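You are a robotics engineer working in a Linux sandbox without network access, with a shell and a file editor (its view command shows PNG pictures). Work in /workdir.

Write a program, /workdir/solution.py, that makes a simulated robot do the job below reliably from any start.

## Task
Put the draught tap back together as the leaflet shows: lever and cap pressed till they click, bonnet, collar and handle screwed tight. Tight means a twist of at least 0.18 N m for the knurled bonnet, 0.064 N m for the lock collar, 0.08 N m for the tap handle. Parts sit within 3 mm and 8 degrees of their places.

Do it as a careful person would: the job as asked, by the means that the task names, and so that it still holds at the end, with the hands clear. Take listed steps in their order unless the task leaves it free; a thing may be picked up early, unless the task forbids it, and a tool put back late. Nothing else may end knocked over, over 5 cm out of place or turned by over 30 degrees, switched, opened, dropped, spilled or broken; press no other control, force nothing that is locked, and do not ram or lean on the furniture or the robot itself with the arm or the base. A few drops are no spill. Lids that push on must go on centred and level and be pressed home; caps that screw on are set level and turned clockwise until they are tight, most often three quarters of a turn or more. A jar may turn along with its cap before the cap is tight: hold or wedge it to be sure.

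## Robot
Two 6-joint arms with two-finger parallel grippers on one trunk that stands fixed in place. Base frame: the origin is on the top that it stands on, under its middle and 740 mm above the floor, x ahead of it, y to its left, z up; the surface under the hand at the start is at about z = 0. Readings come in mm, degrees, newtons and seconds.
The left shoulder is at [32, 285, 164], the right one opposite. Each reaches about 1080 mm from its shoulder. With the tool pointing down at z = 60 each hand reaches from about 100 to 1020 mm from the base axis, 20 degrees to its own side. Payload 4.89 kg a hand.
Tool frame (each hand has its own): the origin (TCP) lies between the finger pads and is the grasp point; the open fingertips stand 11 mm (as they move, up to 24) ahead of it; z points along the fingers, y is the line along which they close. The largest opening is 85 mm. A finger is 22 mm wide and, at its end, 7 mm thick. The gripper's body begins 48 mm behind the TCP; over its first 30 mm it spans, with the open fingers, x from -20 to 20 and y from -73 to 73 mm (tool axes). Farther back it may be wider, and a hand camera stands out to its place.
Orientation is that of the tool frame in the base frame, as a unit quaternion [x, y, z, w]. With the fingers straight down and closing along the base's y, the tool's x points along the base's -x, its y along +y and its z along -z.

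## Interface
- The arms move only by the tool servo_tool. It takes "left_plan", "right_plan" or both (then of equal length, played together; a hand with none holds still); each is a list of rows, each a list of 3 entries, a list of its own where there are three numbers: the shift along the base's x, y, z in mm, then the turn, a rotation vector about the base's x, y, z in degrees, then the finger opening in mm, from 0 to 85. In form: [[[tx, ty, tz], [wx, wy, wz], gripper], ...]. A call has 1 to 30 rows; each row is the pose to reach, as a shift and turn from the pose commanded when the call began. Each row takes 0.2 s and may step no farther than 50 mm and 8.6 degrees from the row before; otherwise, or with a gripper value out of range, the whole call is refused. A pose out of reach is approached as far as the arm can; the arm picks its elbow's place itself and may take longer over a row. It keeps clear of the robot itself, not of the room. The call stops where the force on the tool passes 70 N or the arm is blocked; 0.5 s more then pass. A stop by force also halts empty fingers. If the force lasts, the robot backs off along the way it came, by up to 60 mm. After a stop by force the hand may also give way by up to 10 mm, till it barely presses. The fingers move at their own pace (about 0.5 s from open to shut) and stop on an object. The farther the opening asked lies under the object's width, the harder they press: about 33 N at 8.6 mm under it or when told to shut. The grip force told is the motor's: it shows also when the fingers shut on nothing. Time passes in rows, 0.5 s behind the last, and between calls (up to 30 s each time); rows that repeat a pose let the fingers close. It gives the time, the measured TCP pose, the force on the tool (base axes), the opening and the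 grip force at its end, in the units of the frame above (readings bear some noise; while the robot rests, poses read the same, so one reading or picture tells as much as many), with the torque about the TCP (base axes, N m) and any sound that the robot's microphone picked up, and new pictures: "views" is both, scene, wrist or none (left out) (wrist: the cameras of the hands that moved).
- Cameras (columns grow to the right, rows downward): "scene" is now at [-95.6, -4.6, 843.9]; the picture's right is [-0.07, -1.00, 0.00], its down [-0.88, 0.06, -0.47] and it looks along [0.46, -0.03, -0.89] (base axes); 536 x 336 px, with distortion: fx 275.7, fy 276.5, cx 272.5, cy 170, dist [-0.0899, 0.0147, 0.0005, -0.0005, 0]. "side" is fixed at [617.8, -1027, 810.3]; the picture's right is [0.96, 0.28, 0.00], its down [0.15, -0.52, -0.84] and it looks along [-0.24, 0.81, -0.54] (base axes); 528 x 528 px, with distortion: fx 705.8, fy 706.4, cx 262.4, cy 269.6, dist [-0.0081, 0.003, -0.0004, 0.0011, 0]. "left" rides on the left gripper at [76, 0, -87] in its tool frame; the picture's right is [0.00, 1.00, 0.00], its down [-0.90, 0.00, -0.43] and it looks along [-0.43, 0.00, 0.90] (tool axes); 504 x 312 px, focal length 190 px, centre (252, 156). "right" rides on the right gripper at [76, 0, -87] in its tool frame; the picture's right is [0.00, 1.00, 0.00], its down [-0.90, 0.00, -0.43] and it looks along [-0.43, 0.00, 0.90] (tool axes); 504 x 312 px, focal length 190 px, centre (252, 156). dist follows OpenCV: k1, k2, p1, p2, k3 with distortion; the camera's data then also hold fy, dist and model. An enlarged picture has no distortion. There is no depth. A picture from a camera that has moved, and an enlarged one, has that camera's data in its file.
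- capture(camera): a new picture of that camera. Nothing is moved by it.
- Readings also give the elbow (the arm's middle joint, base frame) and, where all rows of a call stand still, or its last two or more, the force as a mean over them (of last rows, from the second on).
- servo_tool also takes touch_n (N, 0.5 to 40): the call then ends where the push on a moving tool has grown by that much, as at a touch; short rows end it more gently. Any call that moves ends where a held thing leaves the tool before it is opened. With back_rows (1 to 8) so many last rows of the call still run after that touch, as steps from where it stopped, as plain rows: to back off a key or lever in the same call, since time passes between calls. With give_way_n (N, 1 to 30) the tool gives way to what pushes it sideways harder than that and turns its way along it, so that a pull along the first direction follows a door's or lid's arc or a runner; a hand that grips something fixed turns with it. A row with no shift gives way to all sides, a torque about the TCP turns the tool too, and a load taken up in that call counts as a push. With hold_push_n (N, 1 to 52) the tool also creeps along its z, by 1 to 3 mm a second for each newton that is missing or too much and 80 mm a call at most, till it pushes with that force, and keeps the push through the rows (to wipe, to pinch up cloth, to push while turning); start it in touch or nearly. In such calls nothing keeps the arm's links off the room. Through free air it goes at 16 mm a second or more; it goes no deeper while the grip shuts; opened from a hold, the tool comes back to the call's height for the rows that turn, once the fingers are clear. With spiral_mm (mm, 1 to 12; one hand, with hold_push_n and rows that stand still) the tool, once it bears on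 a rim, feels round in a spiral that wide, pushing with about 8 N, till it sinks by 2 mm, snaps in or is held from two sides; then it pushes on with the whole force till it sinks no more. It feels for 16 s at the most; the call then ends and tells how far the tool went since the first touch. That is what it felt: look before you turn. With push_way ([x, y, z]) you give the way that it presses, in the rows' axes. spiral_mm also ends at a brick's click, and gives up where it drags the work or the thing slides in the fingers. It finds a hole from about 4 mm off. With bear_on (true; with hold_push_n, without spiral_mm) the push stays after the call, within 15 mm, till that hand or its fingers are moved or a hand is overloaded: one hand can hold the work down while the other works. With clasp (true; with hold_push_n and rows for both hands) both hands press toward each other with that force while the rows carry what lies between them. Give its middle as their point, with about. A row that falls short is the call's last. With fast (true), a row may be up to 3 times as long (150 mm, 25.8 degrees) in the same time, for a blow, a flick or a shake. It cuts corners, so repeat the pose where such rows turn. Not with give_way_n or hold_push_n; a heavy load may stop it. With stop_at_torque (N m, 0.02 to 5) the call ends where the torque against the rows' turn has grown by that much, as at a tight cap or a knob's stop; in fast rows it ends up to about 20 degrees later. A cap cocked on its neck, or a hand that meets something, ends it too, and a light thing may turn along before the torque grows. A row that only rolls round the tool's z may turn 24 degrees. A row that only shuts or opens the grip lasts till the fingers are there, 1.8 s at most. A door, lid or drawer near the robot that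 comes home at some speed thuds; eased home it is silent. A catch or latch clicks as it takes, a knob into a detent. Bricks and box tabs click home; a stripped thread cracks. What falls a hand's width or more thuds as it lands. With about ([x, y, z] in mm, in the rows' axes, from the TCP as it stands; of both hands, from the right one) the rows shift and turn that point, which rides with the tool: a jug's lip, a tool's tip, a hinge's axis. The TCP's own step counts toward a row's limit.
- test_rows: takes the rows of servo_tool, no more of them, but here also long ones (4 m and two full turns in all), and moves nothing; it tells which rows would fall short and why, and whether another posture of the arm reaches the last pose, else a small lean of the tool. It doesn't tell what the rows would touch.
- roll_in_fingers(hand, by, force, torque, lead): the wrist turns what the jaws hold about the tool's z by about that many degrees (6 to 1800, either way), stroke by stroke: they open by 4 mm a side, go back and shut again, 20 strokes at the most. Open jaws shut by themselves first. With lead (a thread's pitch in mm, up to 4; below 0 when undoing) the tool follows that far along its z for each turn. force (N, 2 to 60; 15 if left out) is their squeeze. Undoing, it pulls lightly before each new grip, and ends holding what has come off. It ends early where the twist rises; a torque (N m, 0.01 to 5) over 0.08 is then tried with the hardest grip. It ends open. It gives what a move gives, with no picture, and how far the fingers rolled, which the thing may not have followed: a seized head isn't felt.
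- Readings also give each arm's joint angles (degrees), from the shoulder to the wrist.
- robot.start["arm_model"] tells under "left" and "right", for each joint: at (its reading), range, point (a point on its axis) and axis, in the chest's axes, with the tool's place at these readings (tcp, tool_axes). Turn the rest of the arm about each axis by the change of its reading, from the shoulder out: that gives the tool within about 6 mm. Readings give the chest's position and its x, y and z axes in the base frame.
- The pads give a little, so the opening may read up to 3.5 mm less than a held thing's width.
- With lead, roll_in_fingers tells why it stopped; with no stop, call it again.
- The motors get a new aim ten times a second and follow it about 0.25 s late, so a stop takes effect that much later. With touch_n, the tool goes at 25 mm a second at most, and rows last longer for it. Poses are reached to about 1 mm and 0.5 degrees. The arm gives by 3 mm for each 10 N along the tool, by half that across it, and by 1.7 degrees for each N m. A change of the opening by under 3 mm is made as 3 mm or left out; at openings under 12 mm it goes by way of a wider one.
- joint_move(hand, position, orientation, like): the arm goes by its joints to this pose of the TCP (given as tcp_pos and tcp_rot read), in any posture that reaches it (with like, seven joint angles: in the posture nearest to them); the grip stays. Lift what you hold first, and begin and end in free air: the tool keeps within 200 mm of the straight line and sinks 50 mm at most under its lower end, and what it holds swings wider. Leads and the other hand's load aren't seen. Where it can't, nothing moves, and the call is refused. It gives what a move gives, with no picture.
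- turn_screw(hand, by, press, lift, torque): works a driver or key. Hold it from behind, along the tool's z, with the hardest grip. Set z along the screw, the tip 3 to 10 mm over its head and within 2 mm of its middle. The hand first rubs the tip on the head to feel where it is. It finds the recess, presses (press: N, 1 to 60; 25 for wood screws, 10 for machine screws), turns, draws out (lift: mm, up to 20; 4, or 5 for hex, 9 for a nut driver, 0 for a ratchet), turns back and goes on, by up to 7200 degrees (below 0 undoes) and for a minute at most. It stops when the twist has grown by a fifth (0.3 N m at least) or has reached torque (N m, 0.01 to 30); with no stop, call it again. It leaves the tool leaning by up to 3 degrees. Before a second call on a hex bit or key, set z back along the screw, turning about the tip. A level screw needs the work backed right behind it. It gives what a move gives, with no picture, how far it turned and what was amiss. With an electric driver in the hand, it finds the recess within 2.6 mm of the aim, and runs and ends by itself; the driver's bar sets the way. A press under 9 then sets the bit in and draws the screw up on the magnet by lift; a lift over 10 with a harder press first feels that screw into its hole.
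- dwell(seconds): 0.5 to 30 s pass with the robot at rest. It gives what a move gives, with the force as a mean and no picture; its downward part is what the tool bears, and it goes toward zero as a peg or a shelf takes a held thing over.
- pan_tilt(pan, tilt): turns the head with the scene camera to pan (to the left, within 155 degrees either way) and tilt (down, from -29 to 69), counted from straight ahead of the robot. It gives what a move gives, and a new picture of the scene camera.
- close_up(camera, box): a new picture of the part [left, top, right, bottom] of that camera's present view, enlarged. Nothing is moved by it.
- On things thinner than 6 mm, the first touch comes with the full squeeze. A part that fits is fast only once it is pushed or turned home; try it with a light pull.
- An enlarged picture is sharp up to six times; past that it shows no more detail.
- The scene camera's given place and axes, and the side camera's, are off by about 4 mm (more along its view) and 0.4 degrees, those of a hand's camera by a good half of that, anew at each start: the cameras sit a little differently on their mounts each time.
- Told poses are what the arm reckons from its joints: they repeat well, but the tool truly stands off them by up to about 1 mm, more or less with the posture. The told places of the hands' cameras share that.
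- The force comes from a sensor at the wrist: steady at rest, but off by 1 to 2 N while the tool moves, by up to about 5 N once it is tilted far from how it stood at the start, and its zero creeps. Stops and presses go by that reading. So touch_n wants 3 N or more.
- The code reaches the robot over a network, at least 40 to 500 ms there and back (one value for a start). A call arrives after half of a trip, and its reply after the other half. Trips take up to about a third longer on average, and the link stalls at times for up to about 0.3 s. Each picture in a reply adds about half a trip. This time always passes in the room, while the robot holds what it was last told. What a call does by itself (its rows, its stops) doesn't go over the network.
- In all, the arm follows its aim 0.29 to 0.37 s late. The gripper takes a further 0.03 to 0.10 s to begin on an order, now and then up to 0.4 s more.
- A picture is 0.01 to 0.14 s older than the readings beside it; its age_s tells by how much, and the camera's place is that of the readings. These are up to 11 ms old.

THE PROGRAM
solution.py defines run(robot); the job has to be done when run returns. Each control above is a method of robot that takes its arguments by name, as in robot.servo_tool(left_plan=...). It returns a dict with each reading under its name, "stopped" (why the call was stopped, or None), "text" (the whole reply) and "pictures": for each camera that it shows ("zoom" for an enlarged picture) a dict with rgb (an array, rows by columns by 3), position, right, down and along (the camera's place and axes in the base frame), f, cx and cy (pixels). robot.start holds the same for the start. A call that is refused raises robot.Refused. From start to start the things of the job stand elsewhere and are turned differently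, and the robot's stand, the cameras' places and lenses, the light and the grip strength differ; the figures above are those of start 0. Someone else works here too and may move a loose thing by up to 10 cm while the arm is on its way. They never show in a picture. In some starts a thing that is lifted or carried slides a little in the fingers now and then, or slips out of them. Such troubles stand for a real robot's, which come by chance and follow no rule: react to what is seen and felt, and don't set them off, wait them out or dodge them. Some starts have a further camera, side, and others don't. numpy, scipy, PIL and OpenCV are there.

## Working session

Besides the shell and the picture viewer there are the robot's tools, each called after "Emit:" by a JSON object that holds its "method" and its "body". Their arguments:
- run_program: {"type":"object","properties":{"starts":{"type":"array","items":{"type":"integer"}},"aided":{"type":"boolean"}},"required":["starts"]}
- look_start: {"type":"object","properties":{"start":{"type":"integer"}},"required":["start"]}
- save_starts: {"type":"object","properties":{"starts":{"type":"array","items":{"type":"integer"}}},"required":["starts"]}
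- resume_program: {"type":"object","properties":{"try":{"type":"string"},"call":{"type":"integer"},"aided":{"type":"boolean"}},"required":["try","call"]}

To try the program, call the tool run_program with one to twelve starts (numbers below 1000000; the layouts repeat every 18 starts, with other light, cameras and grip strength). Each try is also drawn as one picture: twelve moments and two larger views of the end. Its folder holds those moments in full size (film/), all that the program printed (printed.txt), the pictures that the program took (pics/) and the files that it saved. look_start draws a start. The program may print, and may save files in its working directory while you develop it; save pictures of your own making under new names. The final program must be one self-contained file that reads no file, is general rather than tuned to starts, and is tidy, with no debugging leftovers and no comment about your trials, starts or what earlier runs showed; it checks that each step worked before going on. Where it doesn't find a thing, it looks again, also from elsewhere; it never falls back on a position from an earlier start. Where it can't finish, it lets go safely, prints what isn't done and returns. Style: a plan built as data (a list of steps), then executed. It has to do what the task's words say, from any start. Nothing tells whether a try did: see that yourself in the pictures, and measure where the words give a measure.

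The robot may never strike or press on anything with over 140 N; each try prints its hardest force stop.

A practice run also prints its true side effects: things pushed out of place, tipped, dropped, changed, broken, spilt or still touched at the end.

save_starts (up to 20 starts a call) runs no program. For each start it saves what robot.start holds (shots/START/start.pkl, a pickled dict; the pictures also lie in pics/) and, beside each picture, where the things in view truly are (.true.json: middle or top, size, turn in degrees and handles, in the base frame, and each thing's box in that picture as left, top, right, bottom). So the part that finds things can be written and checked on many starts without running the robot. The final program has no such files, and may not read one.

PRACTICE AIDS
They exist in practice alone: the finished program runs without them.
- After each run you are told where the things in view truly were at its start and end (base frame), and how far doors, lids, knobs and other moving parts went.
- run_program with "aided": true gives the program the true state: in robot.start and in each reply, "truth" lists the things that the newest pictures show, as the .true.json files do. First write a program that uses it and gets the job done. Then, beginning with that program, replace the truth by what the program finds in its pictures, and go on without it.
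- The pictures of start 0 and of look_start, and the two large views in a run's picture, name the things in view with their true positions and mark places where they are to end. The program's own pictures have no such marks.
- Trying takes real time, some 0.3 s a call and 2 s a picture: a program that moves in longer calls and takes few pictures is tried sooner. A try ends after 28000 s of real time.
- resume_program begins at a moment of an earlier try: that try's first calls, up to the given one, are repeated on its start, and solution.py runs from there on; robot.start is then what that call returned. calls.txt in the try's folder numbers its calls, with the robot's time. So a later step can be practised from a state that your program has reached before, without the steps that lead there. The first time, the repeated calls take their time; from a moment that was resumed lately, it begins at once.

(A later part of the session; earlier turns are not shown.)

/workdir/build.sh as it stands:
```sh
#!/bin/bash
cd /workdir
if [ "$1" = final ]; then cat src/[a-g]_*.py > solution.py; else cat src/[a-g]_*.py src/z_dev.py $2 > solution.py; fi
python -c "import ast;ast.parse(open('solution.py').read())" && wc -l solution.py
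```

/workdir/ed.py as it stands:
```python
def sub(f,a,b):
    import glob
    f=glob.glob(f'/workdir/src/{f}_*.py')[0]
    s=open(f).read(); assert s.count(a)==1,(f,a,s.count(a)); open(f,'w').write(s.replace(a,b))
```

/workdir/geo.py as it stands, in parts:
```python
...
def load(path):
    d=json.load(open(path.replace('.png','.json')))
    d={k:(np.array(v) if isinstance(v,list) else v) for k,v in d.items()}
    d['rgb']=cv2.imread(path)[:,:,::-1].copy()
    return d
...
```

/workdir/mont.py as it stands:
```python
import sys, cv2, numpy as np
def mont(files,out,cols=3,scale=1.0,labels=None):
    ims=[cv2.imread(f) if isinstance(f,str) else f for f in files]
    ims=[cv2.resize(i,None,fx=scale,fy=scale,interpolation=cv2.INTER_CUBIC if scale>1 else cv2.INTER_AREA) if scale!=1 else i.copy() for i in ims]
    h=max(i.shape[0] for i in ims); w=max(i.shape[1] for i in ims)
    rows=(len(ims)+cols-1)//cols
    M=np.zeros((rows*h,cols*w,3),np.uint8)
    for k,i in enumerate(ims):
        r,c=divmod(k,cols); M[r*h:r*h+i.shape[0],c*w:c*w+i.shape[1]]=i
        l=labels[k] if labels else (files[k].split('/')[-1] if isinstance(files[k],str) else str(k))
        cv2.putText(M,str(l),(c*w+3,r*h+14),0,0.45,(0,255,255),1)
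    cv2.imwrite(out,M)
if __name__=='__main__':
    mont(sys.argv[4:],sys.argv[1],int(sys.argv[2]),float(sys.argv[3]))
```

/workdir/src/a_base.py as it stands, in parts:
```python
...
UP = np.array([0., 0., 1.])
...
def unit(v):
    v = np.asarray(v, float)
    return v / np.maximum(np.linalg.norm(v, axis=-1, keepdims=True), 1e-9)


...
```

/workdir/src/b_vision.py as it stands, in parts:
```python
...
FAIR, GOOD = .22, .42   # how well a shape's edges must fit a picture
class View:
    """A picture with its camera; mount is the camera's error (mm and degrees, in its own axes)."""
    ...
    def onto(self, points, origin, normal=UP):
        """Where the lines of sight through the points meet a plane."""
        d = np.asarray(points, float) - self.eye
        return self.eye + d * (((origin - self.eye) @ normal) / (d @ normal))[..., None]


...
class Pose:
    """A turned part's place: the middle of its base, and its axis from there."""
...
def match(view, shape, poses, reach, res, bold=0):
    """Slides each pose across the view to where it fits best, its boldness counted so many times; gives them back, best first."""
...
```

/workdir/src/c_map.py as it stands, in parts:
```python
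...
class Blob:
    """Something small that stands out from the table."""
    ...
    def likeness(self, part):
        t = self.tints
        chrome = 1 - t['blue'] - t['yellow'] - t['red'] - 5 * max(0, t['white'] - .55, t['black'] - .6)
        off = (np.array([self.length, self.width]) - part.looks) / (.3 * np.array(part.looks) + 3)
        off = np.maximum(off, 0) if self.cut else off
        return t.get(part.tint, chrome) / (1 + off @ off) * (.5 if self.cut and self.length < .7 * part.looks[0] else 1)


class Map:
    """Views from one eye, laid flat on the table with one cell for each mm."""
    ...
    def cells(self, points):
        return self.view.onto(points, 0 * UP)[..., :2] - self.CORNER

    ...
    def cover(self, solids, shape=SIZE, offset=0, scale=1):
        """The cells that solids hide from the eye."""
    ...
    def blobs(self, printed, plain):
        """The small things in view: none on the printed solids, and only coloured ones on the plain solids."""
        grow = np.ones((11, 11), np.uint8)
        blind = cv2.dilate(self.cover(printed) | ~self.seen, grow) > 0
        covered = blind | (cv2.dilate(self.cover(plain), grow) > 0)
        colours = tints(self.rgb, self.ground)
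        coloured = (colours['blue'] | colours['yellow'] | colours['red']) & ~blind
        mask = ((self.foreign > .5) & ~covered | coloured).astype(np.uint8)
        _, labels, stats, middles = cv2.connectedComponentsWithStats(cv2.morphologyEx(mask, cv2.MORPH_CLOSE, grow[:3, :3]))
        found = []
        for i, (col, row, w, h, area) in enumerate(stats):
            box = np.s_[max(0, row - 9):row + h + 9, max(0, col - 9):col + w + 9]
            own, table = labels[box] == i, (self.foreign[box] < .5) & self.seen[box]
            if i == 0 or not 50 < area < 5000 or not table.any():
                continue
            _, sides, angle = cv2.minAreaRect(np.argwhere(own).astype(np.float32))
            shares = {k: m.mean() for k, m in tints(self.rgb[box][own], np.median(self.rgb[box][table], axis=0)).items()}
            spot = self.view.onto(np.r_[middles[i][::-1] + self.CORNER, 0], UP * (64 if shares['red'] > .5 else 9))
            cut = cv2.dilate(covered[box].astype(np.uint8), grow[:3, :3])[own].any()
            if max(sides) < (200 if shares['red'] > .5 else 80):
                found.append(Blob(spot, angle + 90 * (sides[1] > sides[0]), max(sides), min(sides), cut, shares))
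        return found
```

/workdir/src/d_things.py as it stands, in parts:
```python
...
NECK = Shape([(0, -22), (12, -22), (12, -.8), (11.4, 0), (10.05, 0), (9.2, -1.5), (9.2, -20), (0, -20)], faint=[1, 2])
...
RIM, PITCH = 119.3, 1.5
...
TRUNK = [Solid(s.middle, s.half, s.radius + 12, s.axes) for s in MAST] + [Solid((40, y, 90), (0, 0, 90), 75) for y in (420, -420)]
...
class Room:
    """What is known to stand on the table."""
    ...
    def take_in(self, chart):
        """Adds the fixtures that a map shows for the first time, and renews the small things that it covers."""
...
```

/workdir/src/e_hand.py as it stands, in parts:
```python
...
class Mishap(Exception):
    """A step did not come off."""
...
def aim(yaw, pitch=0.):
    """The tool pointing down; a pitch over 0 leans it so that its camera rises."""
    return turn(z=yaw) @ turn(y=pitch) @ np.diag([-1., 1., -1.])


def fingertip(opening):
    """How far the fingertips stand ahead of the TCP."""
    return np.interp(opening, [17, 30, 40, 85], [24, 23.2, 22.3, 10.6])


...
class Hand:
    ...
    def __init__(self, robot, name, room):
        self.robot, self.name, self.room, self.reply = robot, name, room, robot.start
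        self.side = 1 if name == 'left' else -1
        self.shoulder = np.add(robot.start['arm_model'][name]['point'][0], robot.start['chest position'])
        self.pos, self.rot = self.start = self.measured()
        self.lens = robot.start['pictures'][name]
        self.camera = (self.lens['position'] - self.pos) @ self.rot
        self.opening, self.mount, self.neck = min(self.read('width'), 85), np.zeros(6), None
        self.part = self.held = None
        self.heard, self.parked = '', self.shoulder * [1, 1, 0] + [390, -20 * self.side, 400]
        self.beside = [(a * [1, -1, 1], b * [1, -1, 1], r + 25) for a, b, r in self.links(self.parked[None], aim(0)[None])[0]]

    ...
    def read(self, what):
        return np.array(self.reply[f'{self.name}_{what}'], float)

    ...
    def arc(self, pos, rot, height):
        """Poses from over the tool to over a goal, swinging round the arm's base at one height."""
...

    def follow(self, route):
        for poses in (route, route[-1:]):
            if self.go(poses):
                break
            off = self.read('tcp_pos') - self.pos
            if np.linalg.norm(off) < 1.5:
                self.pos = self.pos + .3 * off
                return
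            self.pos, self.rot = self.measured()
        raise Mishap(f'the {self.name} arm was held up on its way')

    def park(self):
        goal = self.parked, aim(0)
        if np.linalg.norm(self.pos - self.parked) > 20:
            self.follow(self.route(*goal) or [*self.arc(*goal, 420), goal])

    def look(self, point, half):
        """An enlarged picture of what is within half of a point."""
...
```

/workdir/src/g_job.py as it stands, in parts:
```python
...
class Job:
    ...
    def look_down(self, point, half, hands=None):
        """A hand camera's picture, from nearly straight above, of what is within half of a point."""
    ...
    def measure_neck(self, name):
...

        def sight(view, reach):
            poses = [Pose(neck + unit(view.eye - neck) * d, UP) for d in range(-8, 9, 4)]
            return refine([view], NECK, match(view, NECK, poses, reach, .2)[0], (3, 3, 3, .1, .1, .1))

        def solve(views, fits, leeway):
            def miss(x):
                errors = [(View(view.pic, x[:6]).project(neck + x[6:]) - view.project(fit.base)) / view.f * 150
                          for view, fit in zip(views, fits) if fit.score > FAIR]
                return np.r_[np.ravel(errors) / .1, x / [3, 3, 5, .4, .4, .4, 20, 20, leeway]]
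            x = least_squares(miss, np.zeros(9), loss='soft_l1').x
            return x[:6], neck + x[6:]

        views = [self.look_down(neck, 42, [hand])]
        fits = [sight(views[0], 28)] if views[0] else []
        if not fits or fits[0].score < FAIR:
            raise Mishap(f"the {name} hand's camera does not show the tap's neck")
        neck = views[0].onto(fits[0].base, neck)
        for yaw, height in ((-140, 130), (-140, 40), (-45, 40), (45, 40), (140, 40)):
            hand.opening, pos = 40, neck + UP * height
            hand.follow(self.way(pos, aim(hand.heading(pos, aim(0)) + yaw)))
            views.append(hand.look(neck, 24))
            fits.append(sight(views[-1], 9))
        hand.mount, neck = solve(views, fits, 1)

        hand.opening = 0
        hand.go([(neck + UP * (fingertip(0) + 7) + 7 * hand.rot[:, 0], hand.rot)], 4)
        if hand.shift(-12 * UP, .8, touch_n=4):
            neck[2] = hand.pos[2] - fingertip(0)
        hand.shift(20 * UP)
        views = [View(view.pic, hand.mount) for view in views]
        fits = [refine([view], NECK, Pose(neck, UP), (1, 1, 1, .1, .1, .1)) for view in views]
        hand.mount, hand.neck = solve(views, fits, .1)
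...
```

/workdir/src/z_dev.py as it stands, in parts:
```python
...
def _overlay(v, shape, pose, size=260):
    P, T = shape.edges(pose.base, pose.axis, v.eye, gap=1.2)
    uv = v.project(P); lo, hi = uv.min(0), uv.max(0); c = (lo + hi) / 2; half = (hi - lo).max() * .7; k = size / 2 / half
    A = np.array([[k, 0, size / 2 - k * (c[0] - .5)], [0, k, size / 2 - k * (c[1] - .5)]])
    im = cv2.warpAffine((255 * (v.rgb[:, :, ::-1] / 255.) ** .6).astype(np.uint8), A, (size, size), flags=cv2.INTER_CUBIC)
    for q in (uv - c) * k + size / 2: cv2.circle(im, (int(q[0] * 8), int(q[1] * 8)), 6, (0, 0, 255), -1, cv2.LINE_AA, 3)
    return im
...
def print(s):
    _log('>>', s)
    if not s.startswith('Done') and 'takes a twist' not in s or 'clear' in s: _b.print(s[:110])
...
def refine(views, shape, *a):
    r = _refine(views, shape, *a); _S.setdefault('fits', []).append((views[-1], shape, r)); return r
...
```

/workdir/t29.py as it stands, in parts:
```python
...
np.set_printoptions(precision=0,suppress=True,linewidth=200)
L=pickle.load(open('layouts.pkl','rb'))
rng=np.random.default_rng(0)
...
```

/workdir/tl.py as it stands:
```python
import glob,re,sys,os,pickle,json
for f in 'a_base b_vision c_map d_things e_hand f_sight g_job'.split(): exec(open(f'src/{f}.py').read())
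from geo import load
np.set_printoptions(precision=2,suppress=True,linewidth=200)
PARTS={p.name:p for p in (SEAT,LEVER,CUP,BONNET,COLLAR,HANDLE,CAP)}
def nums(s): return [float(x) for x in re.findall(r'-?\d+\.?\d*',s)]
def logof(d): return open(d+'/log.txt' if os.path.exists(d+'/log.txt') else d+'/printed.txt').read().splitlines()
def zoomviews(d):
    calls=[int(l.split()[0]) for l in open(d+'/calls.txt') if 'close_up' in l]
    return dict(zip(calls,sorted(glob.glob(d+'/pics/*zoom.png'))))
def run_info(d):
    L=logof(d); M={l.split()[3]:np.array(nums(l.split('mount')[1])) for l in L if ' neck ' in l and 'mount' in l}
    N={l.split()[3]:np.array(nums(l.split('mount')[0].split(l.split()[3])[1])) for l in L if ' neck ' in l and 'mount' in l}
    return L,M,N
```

```bash
cd /workdir && grep -v "test_rows" runs/046_start93/log.txt | cut -c1-330 | sed -n 15,60p; echo ----; sed -n 14,30p runs/046_start57/log.txt | cut -c1-250; sed -n 95,105p runs/046_start57/calls.txt | cut -c1-200
```

```text
[85 t149]    true-est [ 0.19 -0.15 -0.38] tilt 0
[86 t152]   push 4 False h -1.37  F [ 0.5  0.4 -0.1] Tz 0.00 w 17.2 gf 43.1
[87 t154]   push 3.5 True h -3.07  F [ 0.7  0.2 -0.5] Tz -0.01 w 17.2 gf 43.0
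[87 t154] set on -3.07 (rest -4.0) off [ 0.32 -0.3 ] F [ 0.7  0.2 -0.5] Tz -0.01 w 17.2 gf 43.0
[93 t164] on_tap seat -20 (array([225.,  71., 104.]), 0, 75.0)
[93 t164] >> Done: drop in the ball seat.
[96 t168] pick_out ball lever [265.65 141.83  -0.2 ] 28 mid [264.42 141.97   6.16] slant 96.8 yaw -179 score 0.36
[100 t178] pin_down mid [264.02 141.88   5.92] slant 97.0 yaw -179 score 0.47
[104 t186] took left yaw -89 lean 167 [ 4.14 23.81 14.31] F [ 0.1  0.8 -0.2] Tz 0.00 w 47.6 gf 43.1
[106 t190]    ! servo_tool heard: thud | stopped in row 11 (left hand): the held thing left the tool; the commanded pose is now the measured one | stopped in row 11 (left hand): the held thing left the tool; the commanded pose is now the measured one
[106 t190] >> ball lever: it slipped out of the fingers; looking for it
[110 t197] pick_out ball lever [346.6 -39.8  -0.2] 28 None
[117 t213] pick_out ball lever [-41.35 -59.33  -0.2 ] 28 None
[124 t228] pick_out ball lever [-42.75  53.56  -0.2 ] 28 None
[129 t233] scan [-42.75  53.56   9.  ] 6
[132 t235]    ! servo_tool left hand out of reach, approached as far as the arm can: row 1 (row 1: the arm would meet the robot's body; short by 33.0 mm and 0.0 degrees)
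[132 t235] scan [-41.35 -59.33   9.  ] 6
[153 t242]    ! servo_tool left hand out of reach, approached as far as the arm can: row 1 (row 1: the arm would meet the robot's body; short by 33.0 mm and 0.0 degrees)
[153 t242] scan [346.6 -39.8   0. ] 6
[156 t244]    ! servo_tool left hand out of reach, approached as far as the arm can: row 1 (row 1: the arm would meet the robot's body; short by 33.0 mm and 0.0 degrees)
[182 t257] scan [335.09  70.     0.  ] 7
[185 t262] pick_out ball lever [401.52  74.8   -0.2 ] 28 mid [402.74  78.05   5.97] slant 97.1 yaw 62 score 0.40
[188 t269] pin_down mid [402.34  77.31   6.38] slant 97.0 yaw 62 score 0.35
[192 t277] took left yaw -118 lean 127 [-32.97  -0.     2.72] F [ 0.7 -0.1 -0.6] Tz 0.04 w 8.5 gf 42.2
[197 t287] put down [ 341.6 -117.5   58.8]
[204 t301] pick_out ball lever [ 340.01 -120.36   -0.2 ] 28 mid [ 340.46 -119.74    5.81] slant 97.2 yaw 59 score 0.39
[208 t312] pin_down mid [ 340.86 -119.09    5.18] slant 97.0 yaw 60 score 0.45
[212 t320] took right yaw 60 lean -45 [16.69  0.   47.71] F [-1.4  0.5 -1.3] Tz 0.17 w 8.5 gf 43.8
[215 t325] in_fingers shift [1.37 0.   1.39] lean 0.0 score 0.43
[215 t325]    true-est [-0.28  0.05 -1.05] tilt 0
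[216 t329]   push 4 False h -4.24  F [ 0.8 -0.1 -0.5] Tz 0.04 w 8.5 gf 42.4
[217 t332]   push 3.5 True h -8.44  F [0.8 0.9 0.9] Tz 0.02 w 8.5 gf 42.5
[217 t332] set on -8.44 (rest -7.0) off [ 0.27 -0.48] F [0.8 0.9 0.9] Tz 0.02 w 8.5 gf 42.5
[218 t334]    ! servo_tool heard: snap
[218 t334]   push 25 False h -21.19 heard: snap F [ 0.5 -0.5 11.5] Tz 0.05 w 8.5 gf 42.9
[224 t342] on_tap -0.31 true (array([225.,  70., 123.]), 1, -49.0) score 0.34 off [0.07 0.01] slant 0.1
[224 t342] >> Done: press in the ball lever.
[228 t350] pick_out bearing cup [189.09 -26.89  -0.2 ] 28 mid [187.63 -27.01   7.19] slant 0.4 yaw 92 score 0.56
[231 t354] pin_down mid [187.91 -27.12   4.9 ] slant 0.0 yaw 128 score 0.52
[235 t361] took right yaw -60 lean 0 [-0.23 -0.   28.4 ] F [-0.3  0.  -0.8] Tz 0.00 w 17.2 gf 42.6
[238 t364] in_fingers shift [ 0.  0. -0.] lean 0.0 score 0.47
[238 t364]    true-est [0.12 0.4  0.41] tilt 0
[240 t372]   push 4 False h -0.39  F [ 0.5 -0.3 -0.3] Tz 0.01 w 17.2 gf 42.6
[241 t374]   push 3.5 True h -3.09  F [ 0.3  0.5 -0.1] Tz 0.00 w 17.2 gf 42.6
[241 t374] set on -3.09 (rest -3.0) off [0.18 0.41] F [ 0.3  0.5 -0.1] Tz 0.00 w 17.2 gf 42.6
[246 t380] on_tap 1.19 true (array([225.,  70., 120.]), 0, -39.0) score 0.37 off [-0.25  0.61] slant 0.2
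----
[85 t134] in_fingers shift [ 0.    0.   -0.52] lean 0.0 score 0.49
[85 t134]    true-est [0.57 0.36 0.73] tilt 0
[86 t138]   push 4 False h -1.77  F [0.4 0.2 0.5] Tz 0.00 w 17.2 gf 31.7
[87 t140]   push 3.5 True h -2.97  F [ 0.1 -0.1  0.7] Tz -0.01 w 17.2 gf 31.1
[87 t140] set on -2.97 (rest -4.0) off [-0.4   0.01] F [ 0.1 -0.1  0.7] Tz -0.01 w 17.2 gf 31.1
[92 t144] on_tap seat -20 (array([225.,  70., 104.]), 0, 114.0)
[92 t144] >> Done: drop in the ball seat.
[95 t148] pick_out ball lever [267.61 144.15  -0.5 ] 28 mid [264.23 142.72   6.05] slant 97.0 yaw -179 score 0.40
[98 t152] pin_down mid [264.38 142.25   4.88] slant 97.0 yaw -180 score 0.36
[101 t157]    ! servo_tool stopped in row 1 (left hand): the force on the tool passed its limit at 70 N (the readings are from after the stop); the commanded pose is now the measured one
[102 t159] took left yaw 90 lean -167 [ -4.76 -23.84  17.07] F [-0.6  0.6  0.2] Tz 0.00 w 47.6 gf 31.7
[107 t170] put down [374.7 280.2  54. ]
[111 t176] pick_out ball lever [380.09 280.34  -0.5 ] 28 mid [387.25 281.19   5.91] slant 97.1 yaw 98 score 0.37
[114 t182] pin_down mid [386.85 281.41   4.89] slant 97.0 yaw 98 score 0.51
[118 t189] took left yaw 98 lean -45 [17.1   0.   47.44] F [-1.1 -0.6  1.5] Tz 0.15 w 8.4 gf 32.2
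[121 t194] in_fingers shift [1.23 0.   1.23] lean 0.0 score 0.53
[121 t194]    true-est [ 0.8   0.65 -0.49] tilt 0
95 147.6 s close_up
96 149.1 s test_rows
97 151.6 s servo_tool
98 151.7 s close_up
99 153.3 s servo_tool
100 155.9 s servo_tool
101 156.9 s servo_tool
102 158.8 s servo_tool
103 159.4 s test_rows
104 163.7 s servo_tool
105 167.1 s servo_tool
```

View /workdir/runs/046_start65/pics/014_zoom.png

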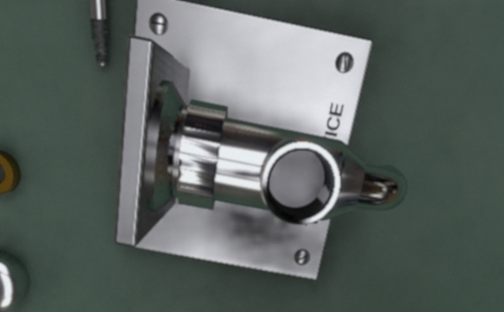

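```bash
cd /workdir && cat > t52.py <<'E'
exec(open("tl.py").read())
exec(open('src/z_dev.py').read().split('def _save')[0])
from mont import mont
out=[]
for d in sorted(glob.glob('runs/04[456]*')):
    z=zoomviews(d); L=logof(d)
    sv=[l for l in L if 'survey' in l][0]
    calls=sorted(z)
    # first hand view
    k=[c for c in calls if abs(load(z[c])['position'][2]-840)>100][0]
    v=View(load(z[k]))
    t=[l for l in L if 'survey' in l and int(l[1:].split()[0])<k][-1]
    m=re.search(r"'tap': \(array\(\[(.*?)\]",t)
    neck=np.array([*nums(m.group(1)),RIM])
    poses = [Pose(neck + unit(v.eye - neck) * d, UP) for d in range(-8, 9, 4)]
    r=match(v,NECK,poses,28,.2)
    f=refine([v],NECK,r[0],(3,3,3,.1,.1,.1))
    print(d,neck,r[0].base,'%.2f %.2f'%(r[0].score,f.score))
    cv2.imwrite(f'v/n{len(out)}.png',_overlay(v,NECK,f)); out.append(f'v/n{len(out)}.png')
mont(out,'v/a.png',7,.7)
E
python t52.py
```

```text
runs/044_start54 [330.5 -31.5 119.3] [323.99 -27.03 115.31] 0.67 0.48
runs/044_start56 [324.5 -35.5 119.3] [325.06 -31.22 115.31] 0.65 0.59
runs/044_start59 [328.5  24.5 119.3] [322.37  20.89 119.3 ] 0.63 0.37
runs/044_start61 [326.5  22.5 119.3] [326.11  21.58 119.3 ] 0.64 0.38
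runs/044_start64 [274.5 118.5 119.3] [272.63 120.77 115.31] 0.63 0.40
runs/044_start87 [226.5 -29.5 119.3] [224.21 -28.89 119.3 ] 0.67 0.50
runs/045_start55 [282.5  68.5 119.3] [275.16  72.4  115.31] 0.64 0.46
runs/045_start57 [280.5  76.5 119.3] [281.8   90.76 111.32] 0.20 0.17
runs/045_start60 [324.5  66.5 119.3] [325.07  69.61 119.3 ] 0.64 0.57
runs/045_start61 [326.5  22.5 119.3] [326.11  21.58 119.3 ] 0.64 0.37
runs/045_start62 [314.5 -23.5 119.3] [324.81 -31.19 115.31] 0.60 0.34
runs/045_start64 [274.5 118.5 119.3] [272.65 120.77 115.31] 0.63 0.41
runs/045_start65 [288.5  68.5 119.3] [271.82  69.24 115.31] 0.62 0.21
runs/045_start68 [322.5 -27.5 119.3] [327.76 -25.44 111.33] 0.64 0.46
runs/046_start57 [232.5  76.5 119.3] [224.1   67.92 119.3 ] 0.67 0.52
runs/046_start65 [288.5  68.5 119.3] [272.2   69.62 115.31] 0.61 0.22
runs/046_start90 [326.5 -33.5 119.3] [322.34 -27.45 115.31] 0.64 0.42
runs/046_start91 [272.5  68.5 119.3] [273.26  71.04 119.3 ] 0.61 0.36
runs/046_start92 [322.5 -27.5 119.3] [325.17 -30.73 123.29] 0.64 0.38
runs/046_start93 [220.5  74.5 119.3] [227.    68.79 119.3 ] 0.59 0.32
runs/046_start94 [324.5  16.5 119.3] [325.66  17.92 123.29] 0.64 0.46
runs/046_start95 [326.5  24.5 119.3] [322.55  20.52 115.31] 0.64 0.39
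runs/046_start96 [328.5  70.5 119.3] [325.1   71.59 115.31] 0.67 0.47
runs/046_start97 [332.5  14.5 119.3] [323.6   18.8  115.32] 0.63 0.45
runs/046_start98 [326.5 -25.5 119.3] [324.52 -33.61 123.29] 0.64 0.41
runs/046_start99 [324.5 -29.5 119.3] [323.53 -28.31 119.3 ] 0.67 0.60
```

```bash
cd /workdir && for s in 90 92 95 99; do echo == $s; grep -B3 -A4 "no longer" runs/046_start$s/log.txt | cut -c1-170; done; echo; grep -B4 -A6 "no hand can" runs/046_start94/log.txt | cut -c1-170
cat > t53.py <<'E'
exec(open("tl.py").read())
d='runs/046_start93'; z=zoomviews(d); c=sorted(z)
big=[k for k in c if abs(load(z[k])['position'][2]-840)<100]; print(big)
room=Room(); ims=[]
for i in range(0,len(big),4):
    m=Map([View(load(z[k])) for k in big[i:i+4]]); room.take_in(m)
    for b in room.blobs: print(b.spot,'%.0f %.0f'%(b.length,b.width),b.cut,{p.name:round(float(b.likeness(p)),2) for p in PARTS.values() if b.likeness(p)>.1})
    im=m.rgb[:,:,::-1].copy(); cov=m.cover(TRUNK); im[cv2.Canny(cov*255,1,1)>0]=(0,0,255)
    for b in room.blobs: cv2.circle(im,tuple(int(v) for v in m.cells(b.spot)[::-1]),22,(0,255,255),1)
    ims.append(im[:500,320:920]); print()
cv2.imwrite('v/a.png',np.hstack(ims)[::-1,::-1])
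E
python t53.py
```

```text
== 90
[117 t182] >> Done: press in the ball lever.
[120 t186] pick_out bearing cup [ 274.4  -255.78   -0.6 ] 28 mid [ 276.48 -255.72    4.87] slant 0.1 yaw 109 score 0.68
[123 t189] pin_down None
[123 t189] >> bearing cup: the bearing cup is no longer as it was seen; looking again
[126 t192] pick_out bearing cup [ 276.48 -255.72   -0.6 ] 28 None
[129 t196] scan [ 274.4  -255.78    9.  ] 5
[132 t200] pick_out bearing cup [ 213.92 -210.46   -0.6 ] 28 mid [ 212.91 -210.37    5.19] slant 0.1 yaw 171 score 0.68
[135 t204] pin_down mid [ 212.84 -210.91    4.5 ] slant 0.0 yaw -84 score 0.69
== 92
[164 t256] >> Done: put on the bearing cup.
[167 t259] pick_out bonnet [209.31  44.69  -0.8 ] 28 mid [208.64  42.65   7.99] slant 0.9 yaw -78 score 0.54
[170 t262] pin_down None
[170 t262] >> bonnet: the bonnet is no longer as it was seen; looking again
[173 t265] pick_out bonnet [208.64  42.65  -0.8 ] 28 None
[180 t278] pick_out bonnet [-26.43  63.66  -0.8 ] 28 None
[183 t282] scan [-26.43  63.66   9.  ] 5
[186 t286] scan [209.31  44.69   9.  ] 5
== 95
[173 t240] >> Done: press in the ball lever.
[176 t245] pick_out bearing cup [ 298.44 -202.95    0.1 ] 28 mid [ 297.29 -203.7     5.84] slant 0.5 yaw 69 score 0.65
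[179 t248] pin_down None
[179 t248] >> bearing cup: the bearing cup is no longer as it was seen; looking again
[182 t251] pick_out bearing cup [ 297.29 -203.7     0.1 ] 28 None
[185 t254] scan [ 298.44 -202.95    9.  ] 11
[188 t257] pick_out bearing cup [ 345.13 -224.5     0.1 ] 28 mid [ 345.04 -224.95    5.82] slant 0.4 yaw 66 score 0.64
[191 t261] pin_down mid [ 344.91 -224.94    4.68] slant 0.0 yaw 33 score 0.63
== 99
[151 t240] >> Done: put on the bearing cup.
[158 t256] pick_out bonnet [440.42 140.86  -0.3 ] 28 mid [434.56 140.3    8.5 ] slant 1.0 yaw 112 score 0.51
[161 t259] pin_down None
[161 t259] >> bonnet: the bonnet is no longer as it was seen; looking again
[164 t262] pick_out bonnet [434.56 140.3   -0.3 ] 28 None
[167 t265] pick_out bonnet [434.08  70.8   -0.3 ] 28 None
[170 t269] scan [434.08  70.8    9.  ] 4
[173 t273] pick_out bonnet [418.1  200.04  -0.3 ] 28 mid [417.96 196.     8.29] slant 1.4 yaw 114 score 0.54

[31 t44] >> Done: measure the neck with the left hand.
[55 t78] neck right [325.37  19.14 118.7 ] mount [-0.34  0.68  0.01 -0.24  0.13 -0.42]
[55 t78] >> Done: measure the neck with the right hand.
[59 t88] pick_out ball seat [410.52 -20.79  -0.6 ] 28 mid [408.51 -16.4    6.76] slant 0.3 yaw -125 score 0.63
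[59 t88] >> ball seat: no hand can get at the ball seat; looking again
[62 t91] pick_out ball seat [408.51 -16.4   -0.6 ] 28 mid [408.62 -16.15   6.83] slant 0.3 yaw -51 score 0.64
[66 t97] pin_down mid [409.18 -16.08   4.5 ] slant 0.0 yaw 176 score 0.62
[70 t104] took right yaw 0 lean 30 [-8.63  0.   26.77] F [ 1.1  1.6 -2.7] Tz 0.06 w 16.8 gf 29.9
[75 t114] put down [185.6 -80.1  57.4]
[78 t118] pick_out ball seat [179.68 -80.19  -0.6 ] 28 mid [178.92 -80.37   6.66] slant 0.1 yaw -87 score 0.65
[81 t121] pin_down mid [179.48 -80.31   4.06] slant 0.0 yaw 109 score 0.58
[6, 7, 8, 9]
[-57.32 -59.92   9.  ] 11 9 False {'ball lever': 0.18, 'bonnet': 0.16}
[-47.34  58.06   9.  ] 20 17 True {'ball lever': 0.26, 'bonnet': 0.5}
[-45.94 -54.82   9.  ] 10 7 True {'ball lever': 0.5, 'bonnet': 0.5}
[-34.71 166.46   9.  ] 30 30 False {'ball seat': 0.1, 'bonnet': 0.94}
[-33.61 138.74   9.  ] 9 7 False {'ball lever': 0.16, 'bonnet': 0.14}
[  46.43 -109.58    9.  ] 23 22 False {'bonnet': 0.23, 'cap': 0.72}
[172.17 213.09   9.  ] 21 19 False {'ball seat': 0.66, 'bonnet': 0.19}
[181.53 -21.56   9.  ] 21 20 False {'bearing cup': 0.6, 'bonnet': 0.2}
[ 222.57 -172.31   64.  ] 32 27 True {'handle': 0.46}
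[261.06 146.33   9.  ] 49 12 False {'ball lever': 0.97, 'bonnet': 0.17}
[315.   219.71   9.  ] 23 21 False {'bonnet': 0.15, 'lock collar': 0.76}
```

View /workdir/v/a.png

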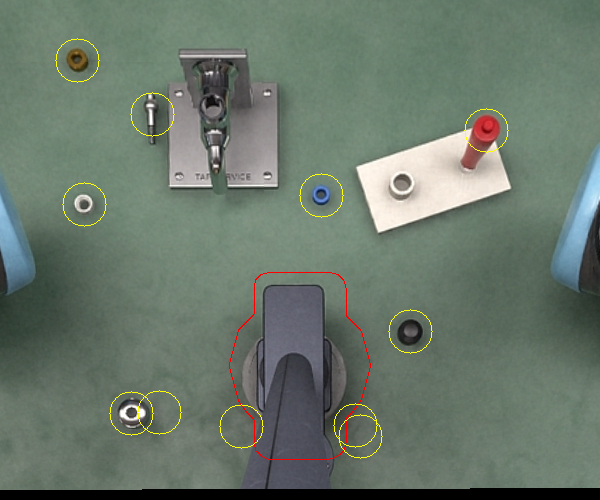

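```bash
cd /workdir && python -c "
import pickle; L=pickle.load(open('layouts.pkl','rb')); print(type(L), list(L)[:3] if isinstance(L,dict) else len(L)); x=L[0]; print(x if len(str(x))<900 else str(x)[:900])"
cat > t54.py <<'E'
exec(open("tl.py").read().replace("exec(open(f'src/{f}.py').read())","exec(open(f'src/{f}.py').read().replace('found.append(Blob(spot','EX.append((self.foreign[box][own].mean(), np.log(self.rgb[box][cv2.dilate(own.astype(np.uint8),grow[:5,:5])>0].mean(1)+12).std())); found.append(Blob(spot'))").replace("import glob","EX=[]\nimport glob"))
LAY=pickle.load(open('layouts.pkl','rb'))
k,n=int(sys.argv[1]),int(sys.argv[2])
D=[d for d in sorted(glob.glob('runs/04[0156]*')+glob.glob('runs/039*')) if os.path.exists(d+'/log.txt')]
done=set(); U=[]
for d in D[::-1]:
    s=int(d.split('start')[1])
    if s not in done: done.add(s); U.append(d)
R=[]
for d in U[k::n]:
    s=int(d.split('start')[1]); z=zoomviews(d); m=Map([View(load(z[c])) for c in sorted(z)[:4]]); room=Room(); EX.clear()
    room.take_in(m)
    R+=[(s,b.spot,b.length,b.width,b.cut,*e) for b,e in zip(room.blobs,EX)]
pickle.dump(R,open(f'v/b{k}.pkl','wb'))
E
nproc; for k in 0 1 2 3; do python t54.py $k 4 & done; wait
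```

```text
<class 'dict'> [0, 1, 2]
({'leaflet': (array([518.5,  84.5,   0. ]), np.float64(-5.0)), 'tap': (array([314.5, -31.5,   0. ]), np.float64(0.0)), 'board': (array([ 492.5, -237.5,    0. ]), np.float64(128.0))}, {'ball seat': {'name': 'ball seat', 'centre': [161.0, 24.0, 5.0], 'size': [17.0, 17.0, 9.0], 'yaw': -77.0, 'tilt': 0, 'foot_top_z': [0.0, 9.0]}, 'bearing cup': {'name': 'bearing cup', 'centre': [277.0, -256.0, 5.0], 'size': [17.0, 17.0, 9.0], 'yaw': -169.0, 'tilt': 0, 'foot_top_z': [0.0, 9.0]}, 'ball lever': {'name': 'ball lever', 'centre': [352.0, -132.0, 6.0], 'size': [15.0, 15.0, 48.0], 'yaw': -60.0, 'tilt': 97, 'foot_top_z': [-6.0, 18.0], 'box': [91, 0, 106, 26]}, 'knurled bonnet': {'name': 'knurled bonnet', 'centre': [400.0, 40.0, 9.0], 'size': [30.0, 30.0, 18.0], 'yaw': -94.0, 'tilt': 0, 'foot_top_z': [0.0, 18.0], 'box': [177, 30, 193, 47]}, 'lock collar': {'name': 'lock collar', 'centre': [475.0, 87.0
2
```

```bash
cd /workdir && python - <<'E'
import pickle,numpy as np
np.set_printoptions(precision=2,suppress=True,linewidth=200)
LAY=pickle.load(open('layouts.pkl','rb')); R=sum((pickle.load(open(f'v/b{k}.pkl','rb')) for k in range(4)),[])
T=[];F=[]
for s,spot,l,w,cut,mf,sd in R:
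    d={n:np.hypot(*(np.array(t['centre'])-spot)[:2]) for n,t in LAY[s%18][1].items() if 'leaflet' not in n and 'board' not in n}
    n=min(d,key=d.get)
    (T if d[n]<18 else F).append((round(float(mf),2),round(float(sd),2),s,n if d[n]<18 else tuple(spot[:2].round()),int(l),int(w),bool(cut)))
print(len(T),len(F)); print('true, lowest mf'); [print(x) for x in sorted(T)[:8]]; print('true lowest sd'); [print(x) for x in sorted(T,key=lambda x:x[1])[:8]]
print('false mf',np.sort([f[0] for f in F])); print('false sd',np.sort([f[1] for f in F]))
E
```

```text
181 28
true, lowest mf
(0.89, 0.24, 99, 'ball lever', 13, 5, True)
(0.92, 0.34, 72, 'ball seat', 20, 19, False)
(0.93, 0.3, 54, 'ball lever', 41, 11, False)
(0.93, 0.34, 98, 'ball lever', 49, 12, False)
(0.93, 0.35, 68, 'ball seat', 21, 18, False)
(0.93, 0.36, 92, 'ball seat', 20, 20, False)
(0.93, 0.37, 55, 'ball seat', 20, 18, False)
(0.93, 0.4, 97, 'ball lever', 49, 10, False)
true lowest sd
(1.0, 0.17, 91, 'tap handle', 69, 30, True)
(1.0, 0.17, 69, 'tap handle', 69, 31, True)
(0.99, 0.18, 60, 'tap handle', 70, 31, True)
(0.99, 0.18, 87, 'tap handle', 70, 31, True)
(1.0, 0.19, 93, 'tap handle', 32, 27, True)
(0.97, 0.19, 57, 'bearing cup', 23, 21, False)
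(1.0, 0.2, 77, 'tap handle', 59, 27, True)
(0.99, 0.2, 94, 'tap handle', 80, 31, True)
false mf [0.53 0.55 0.55 0.55 0.55 0.56 0.56 0.56 0.56 0.57 0.58 0.58 0.58 0.59 0.59 0.6  0.61 0.62 0.63 0.63 0.63 0.67 0.67 0.97 0.97 0.99 0.99 1.  ]
false sd [0.02 0.02 0.02 0.02 0.02 0.02 0.03 0.03 0.03 0.03 0.03 0.03 0.03 0.03 0.03 0.03 0.04 0.04 0.04 0.04 0.05 0.05 0.05 0.08 0.17 0.21 0.22 0.51]
```

```bash
cd /workdir && python - <<'E'
from ed import sub
sub('e',"np.interp(opening, [17, 30, 40, 85], [24, 23.2, 22.3, 10.6])","np.interp(opening, [17, 30, 40, 50, 60, 85], [24, 23.2, 22.3, 20.9, 18.7, 10.6])")
sub('c',"""            if i == 0 or not 50 < area < 5000 or not table.any():""","""            if i == 0 or not 50 < area < 5000 or not table.any() or (self.foreign[box][own] > .9).sum() < 30:""")
sub('g',"""        def sight(view, reach):
            poses = [Pose(neck + unit(view.eye - neck) * d, UP) for d in range(-8, 9, 4)]
            return refine([view], NECK, match(view, NECK, poses, reach, .2)[0], (3, 3, 3, .1, .1, .1))
""","""        def sight(view, reach):
            poses = [Pose(neck + unit(view.eye - neck) * d, UP) for d in range(-8, 9, 4)]
            return match(view, NECK, poses, reach, .2)[0]
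""")
sub('g',"""        views = [self.look_down(neck, 42, [hand])]
        fits = [sight(views[0], 28)] if views[0] else []
        if not fits or fits[0].score < FAIR:
            raise Mishap(f"the {name} hand's camera does not show the tap's neck")
        neck = views[0].onto(fits[0].base, neck)
""","""        for reach in (28, 60):
            view = self.look_down(neck, reach + 14, [hand])
            seen = view and sight(view, reach)
            if seen and seen.score > GOOD:
                break
        else:
            raise Mishap(f"the {name} hand's camera does not show the tap's neck")
        neck, views = view.onto(seen.base, neck), [view]
""")
sub('g',"""            views.append(hand.look(neck, 24))
            fits.append(sight(views[-1], 9))
        hand.mount, neck = solve(views, fits, 1)
""","""            views.append(hand.look(neck, 24))
        fits = [refine([view], NECK, sight(view, 9), (3, 3, 3, .1, .1, .1)) for view in views]
        hand.mount, neck = solve(views, fits, 1)
""")
sub('e',"""    def follow(self, route):
        for poses in (route, route[-1:]):""","""    def follow(self, route):
        self.back = [*route[::-1], (self.pos, self.rot)]
        for poses in (route, route[-1:]):""")
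sub('e',"""        goal = self.parked, aim(0)
        if np.linalg.norm(self.pos - self.parked) > 20:
            self.follow(self.route(*goal) or [*self.arc(*goal, 420), goal])
""","""        \"\"\"Moves the hand out of the way; where it is hemmed in, it first goes back the way it came.\"\"\"
        goal = self.parked, aim(0)
        if np.linalg.norm(self.pos - self.parked) > 20:
            route = self.route(*goal)
            if not route and self.back:
                self.follow(self.back)
            self.follow(route or self.route(*goal) or [*self.arc(*goal, 420), goal])
""")
sub('e',"""        self.heard, self.parked = '', self.shoulder * [1, 1, 0] + [390, -20 * self.side, 400]""",
"""        self.heard, self.back, self.parked = '', [], self.shoulder * [1, 1, 0] + [390, -20 * self.side, 400]""")
E
grep -n "back" src/e_hand.py; ./build.sh dev
```

```text
30:    """Balls (x, y, z, radius) that stand for the hand in its own frame; the farther back, the more they have to spare."""
52:        self.heard, self.back, self.parked = '', [], self.shoulder * [1, 1, 0] + [390, -20 * self.side, 400]
193:        self.back = [*route[::-1], (self.pos, self.rot)]
205:        """Moves the hand out of the way; where it is hemmed in, it first goes back the way it came."""
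209:            if not route and self.back:
210:                self.follow(self.back)
1479 solution.py
```

```bash
cd /workdir && python - <<'E'
from ed import sub
sub('e',"self.back = [*route[::-1], (self.pos, self.rot)]","self.back = route[-2::-1]")
E
./build.sh dev
```

```text
1479 solution.py
```

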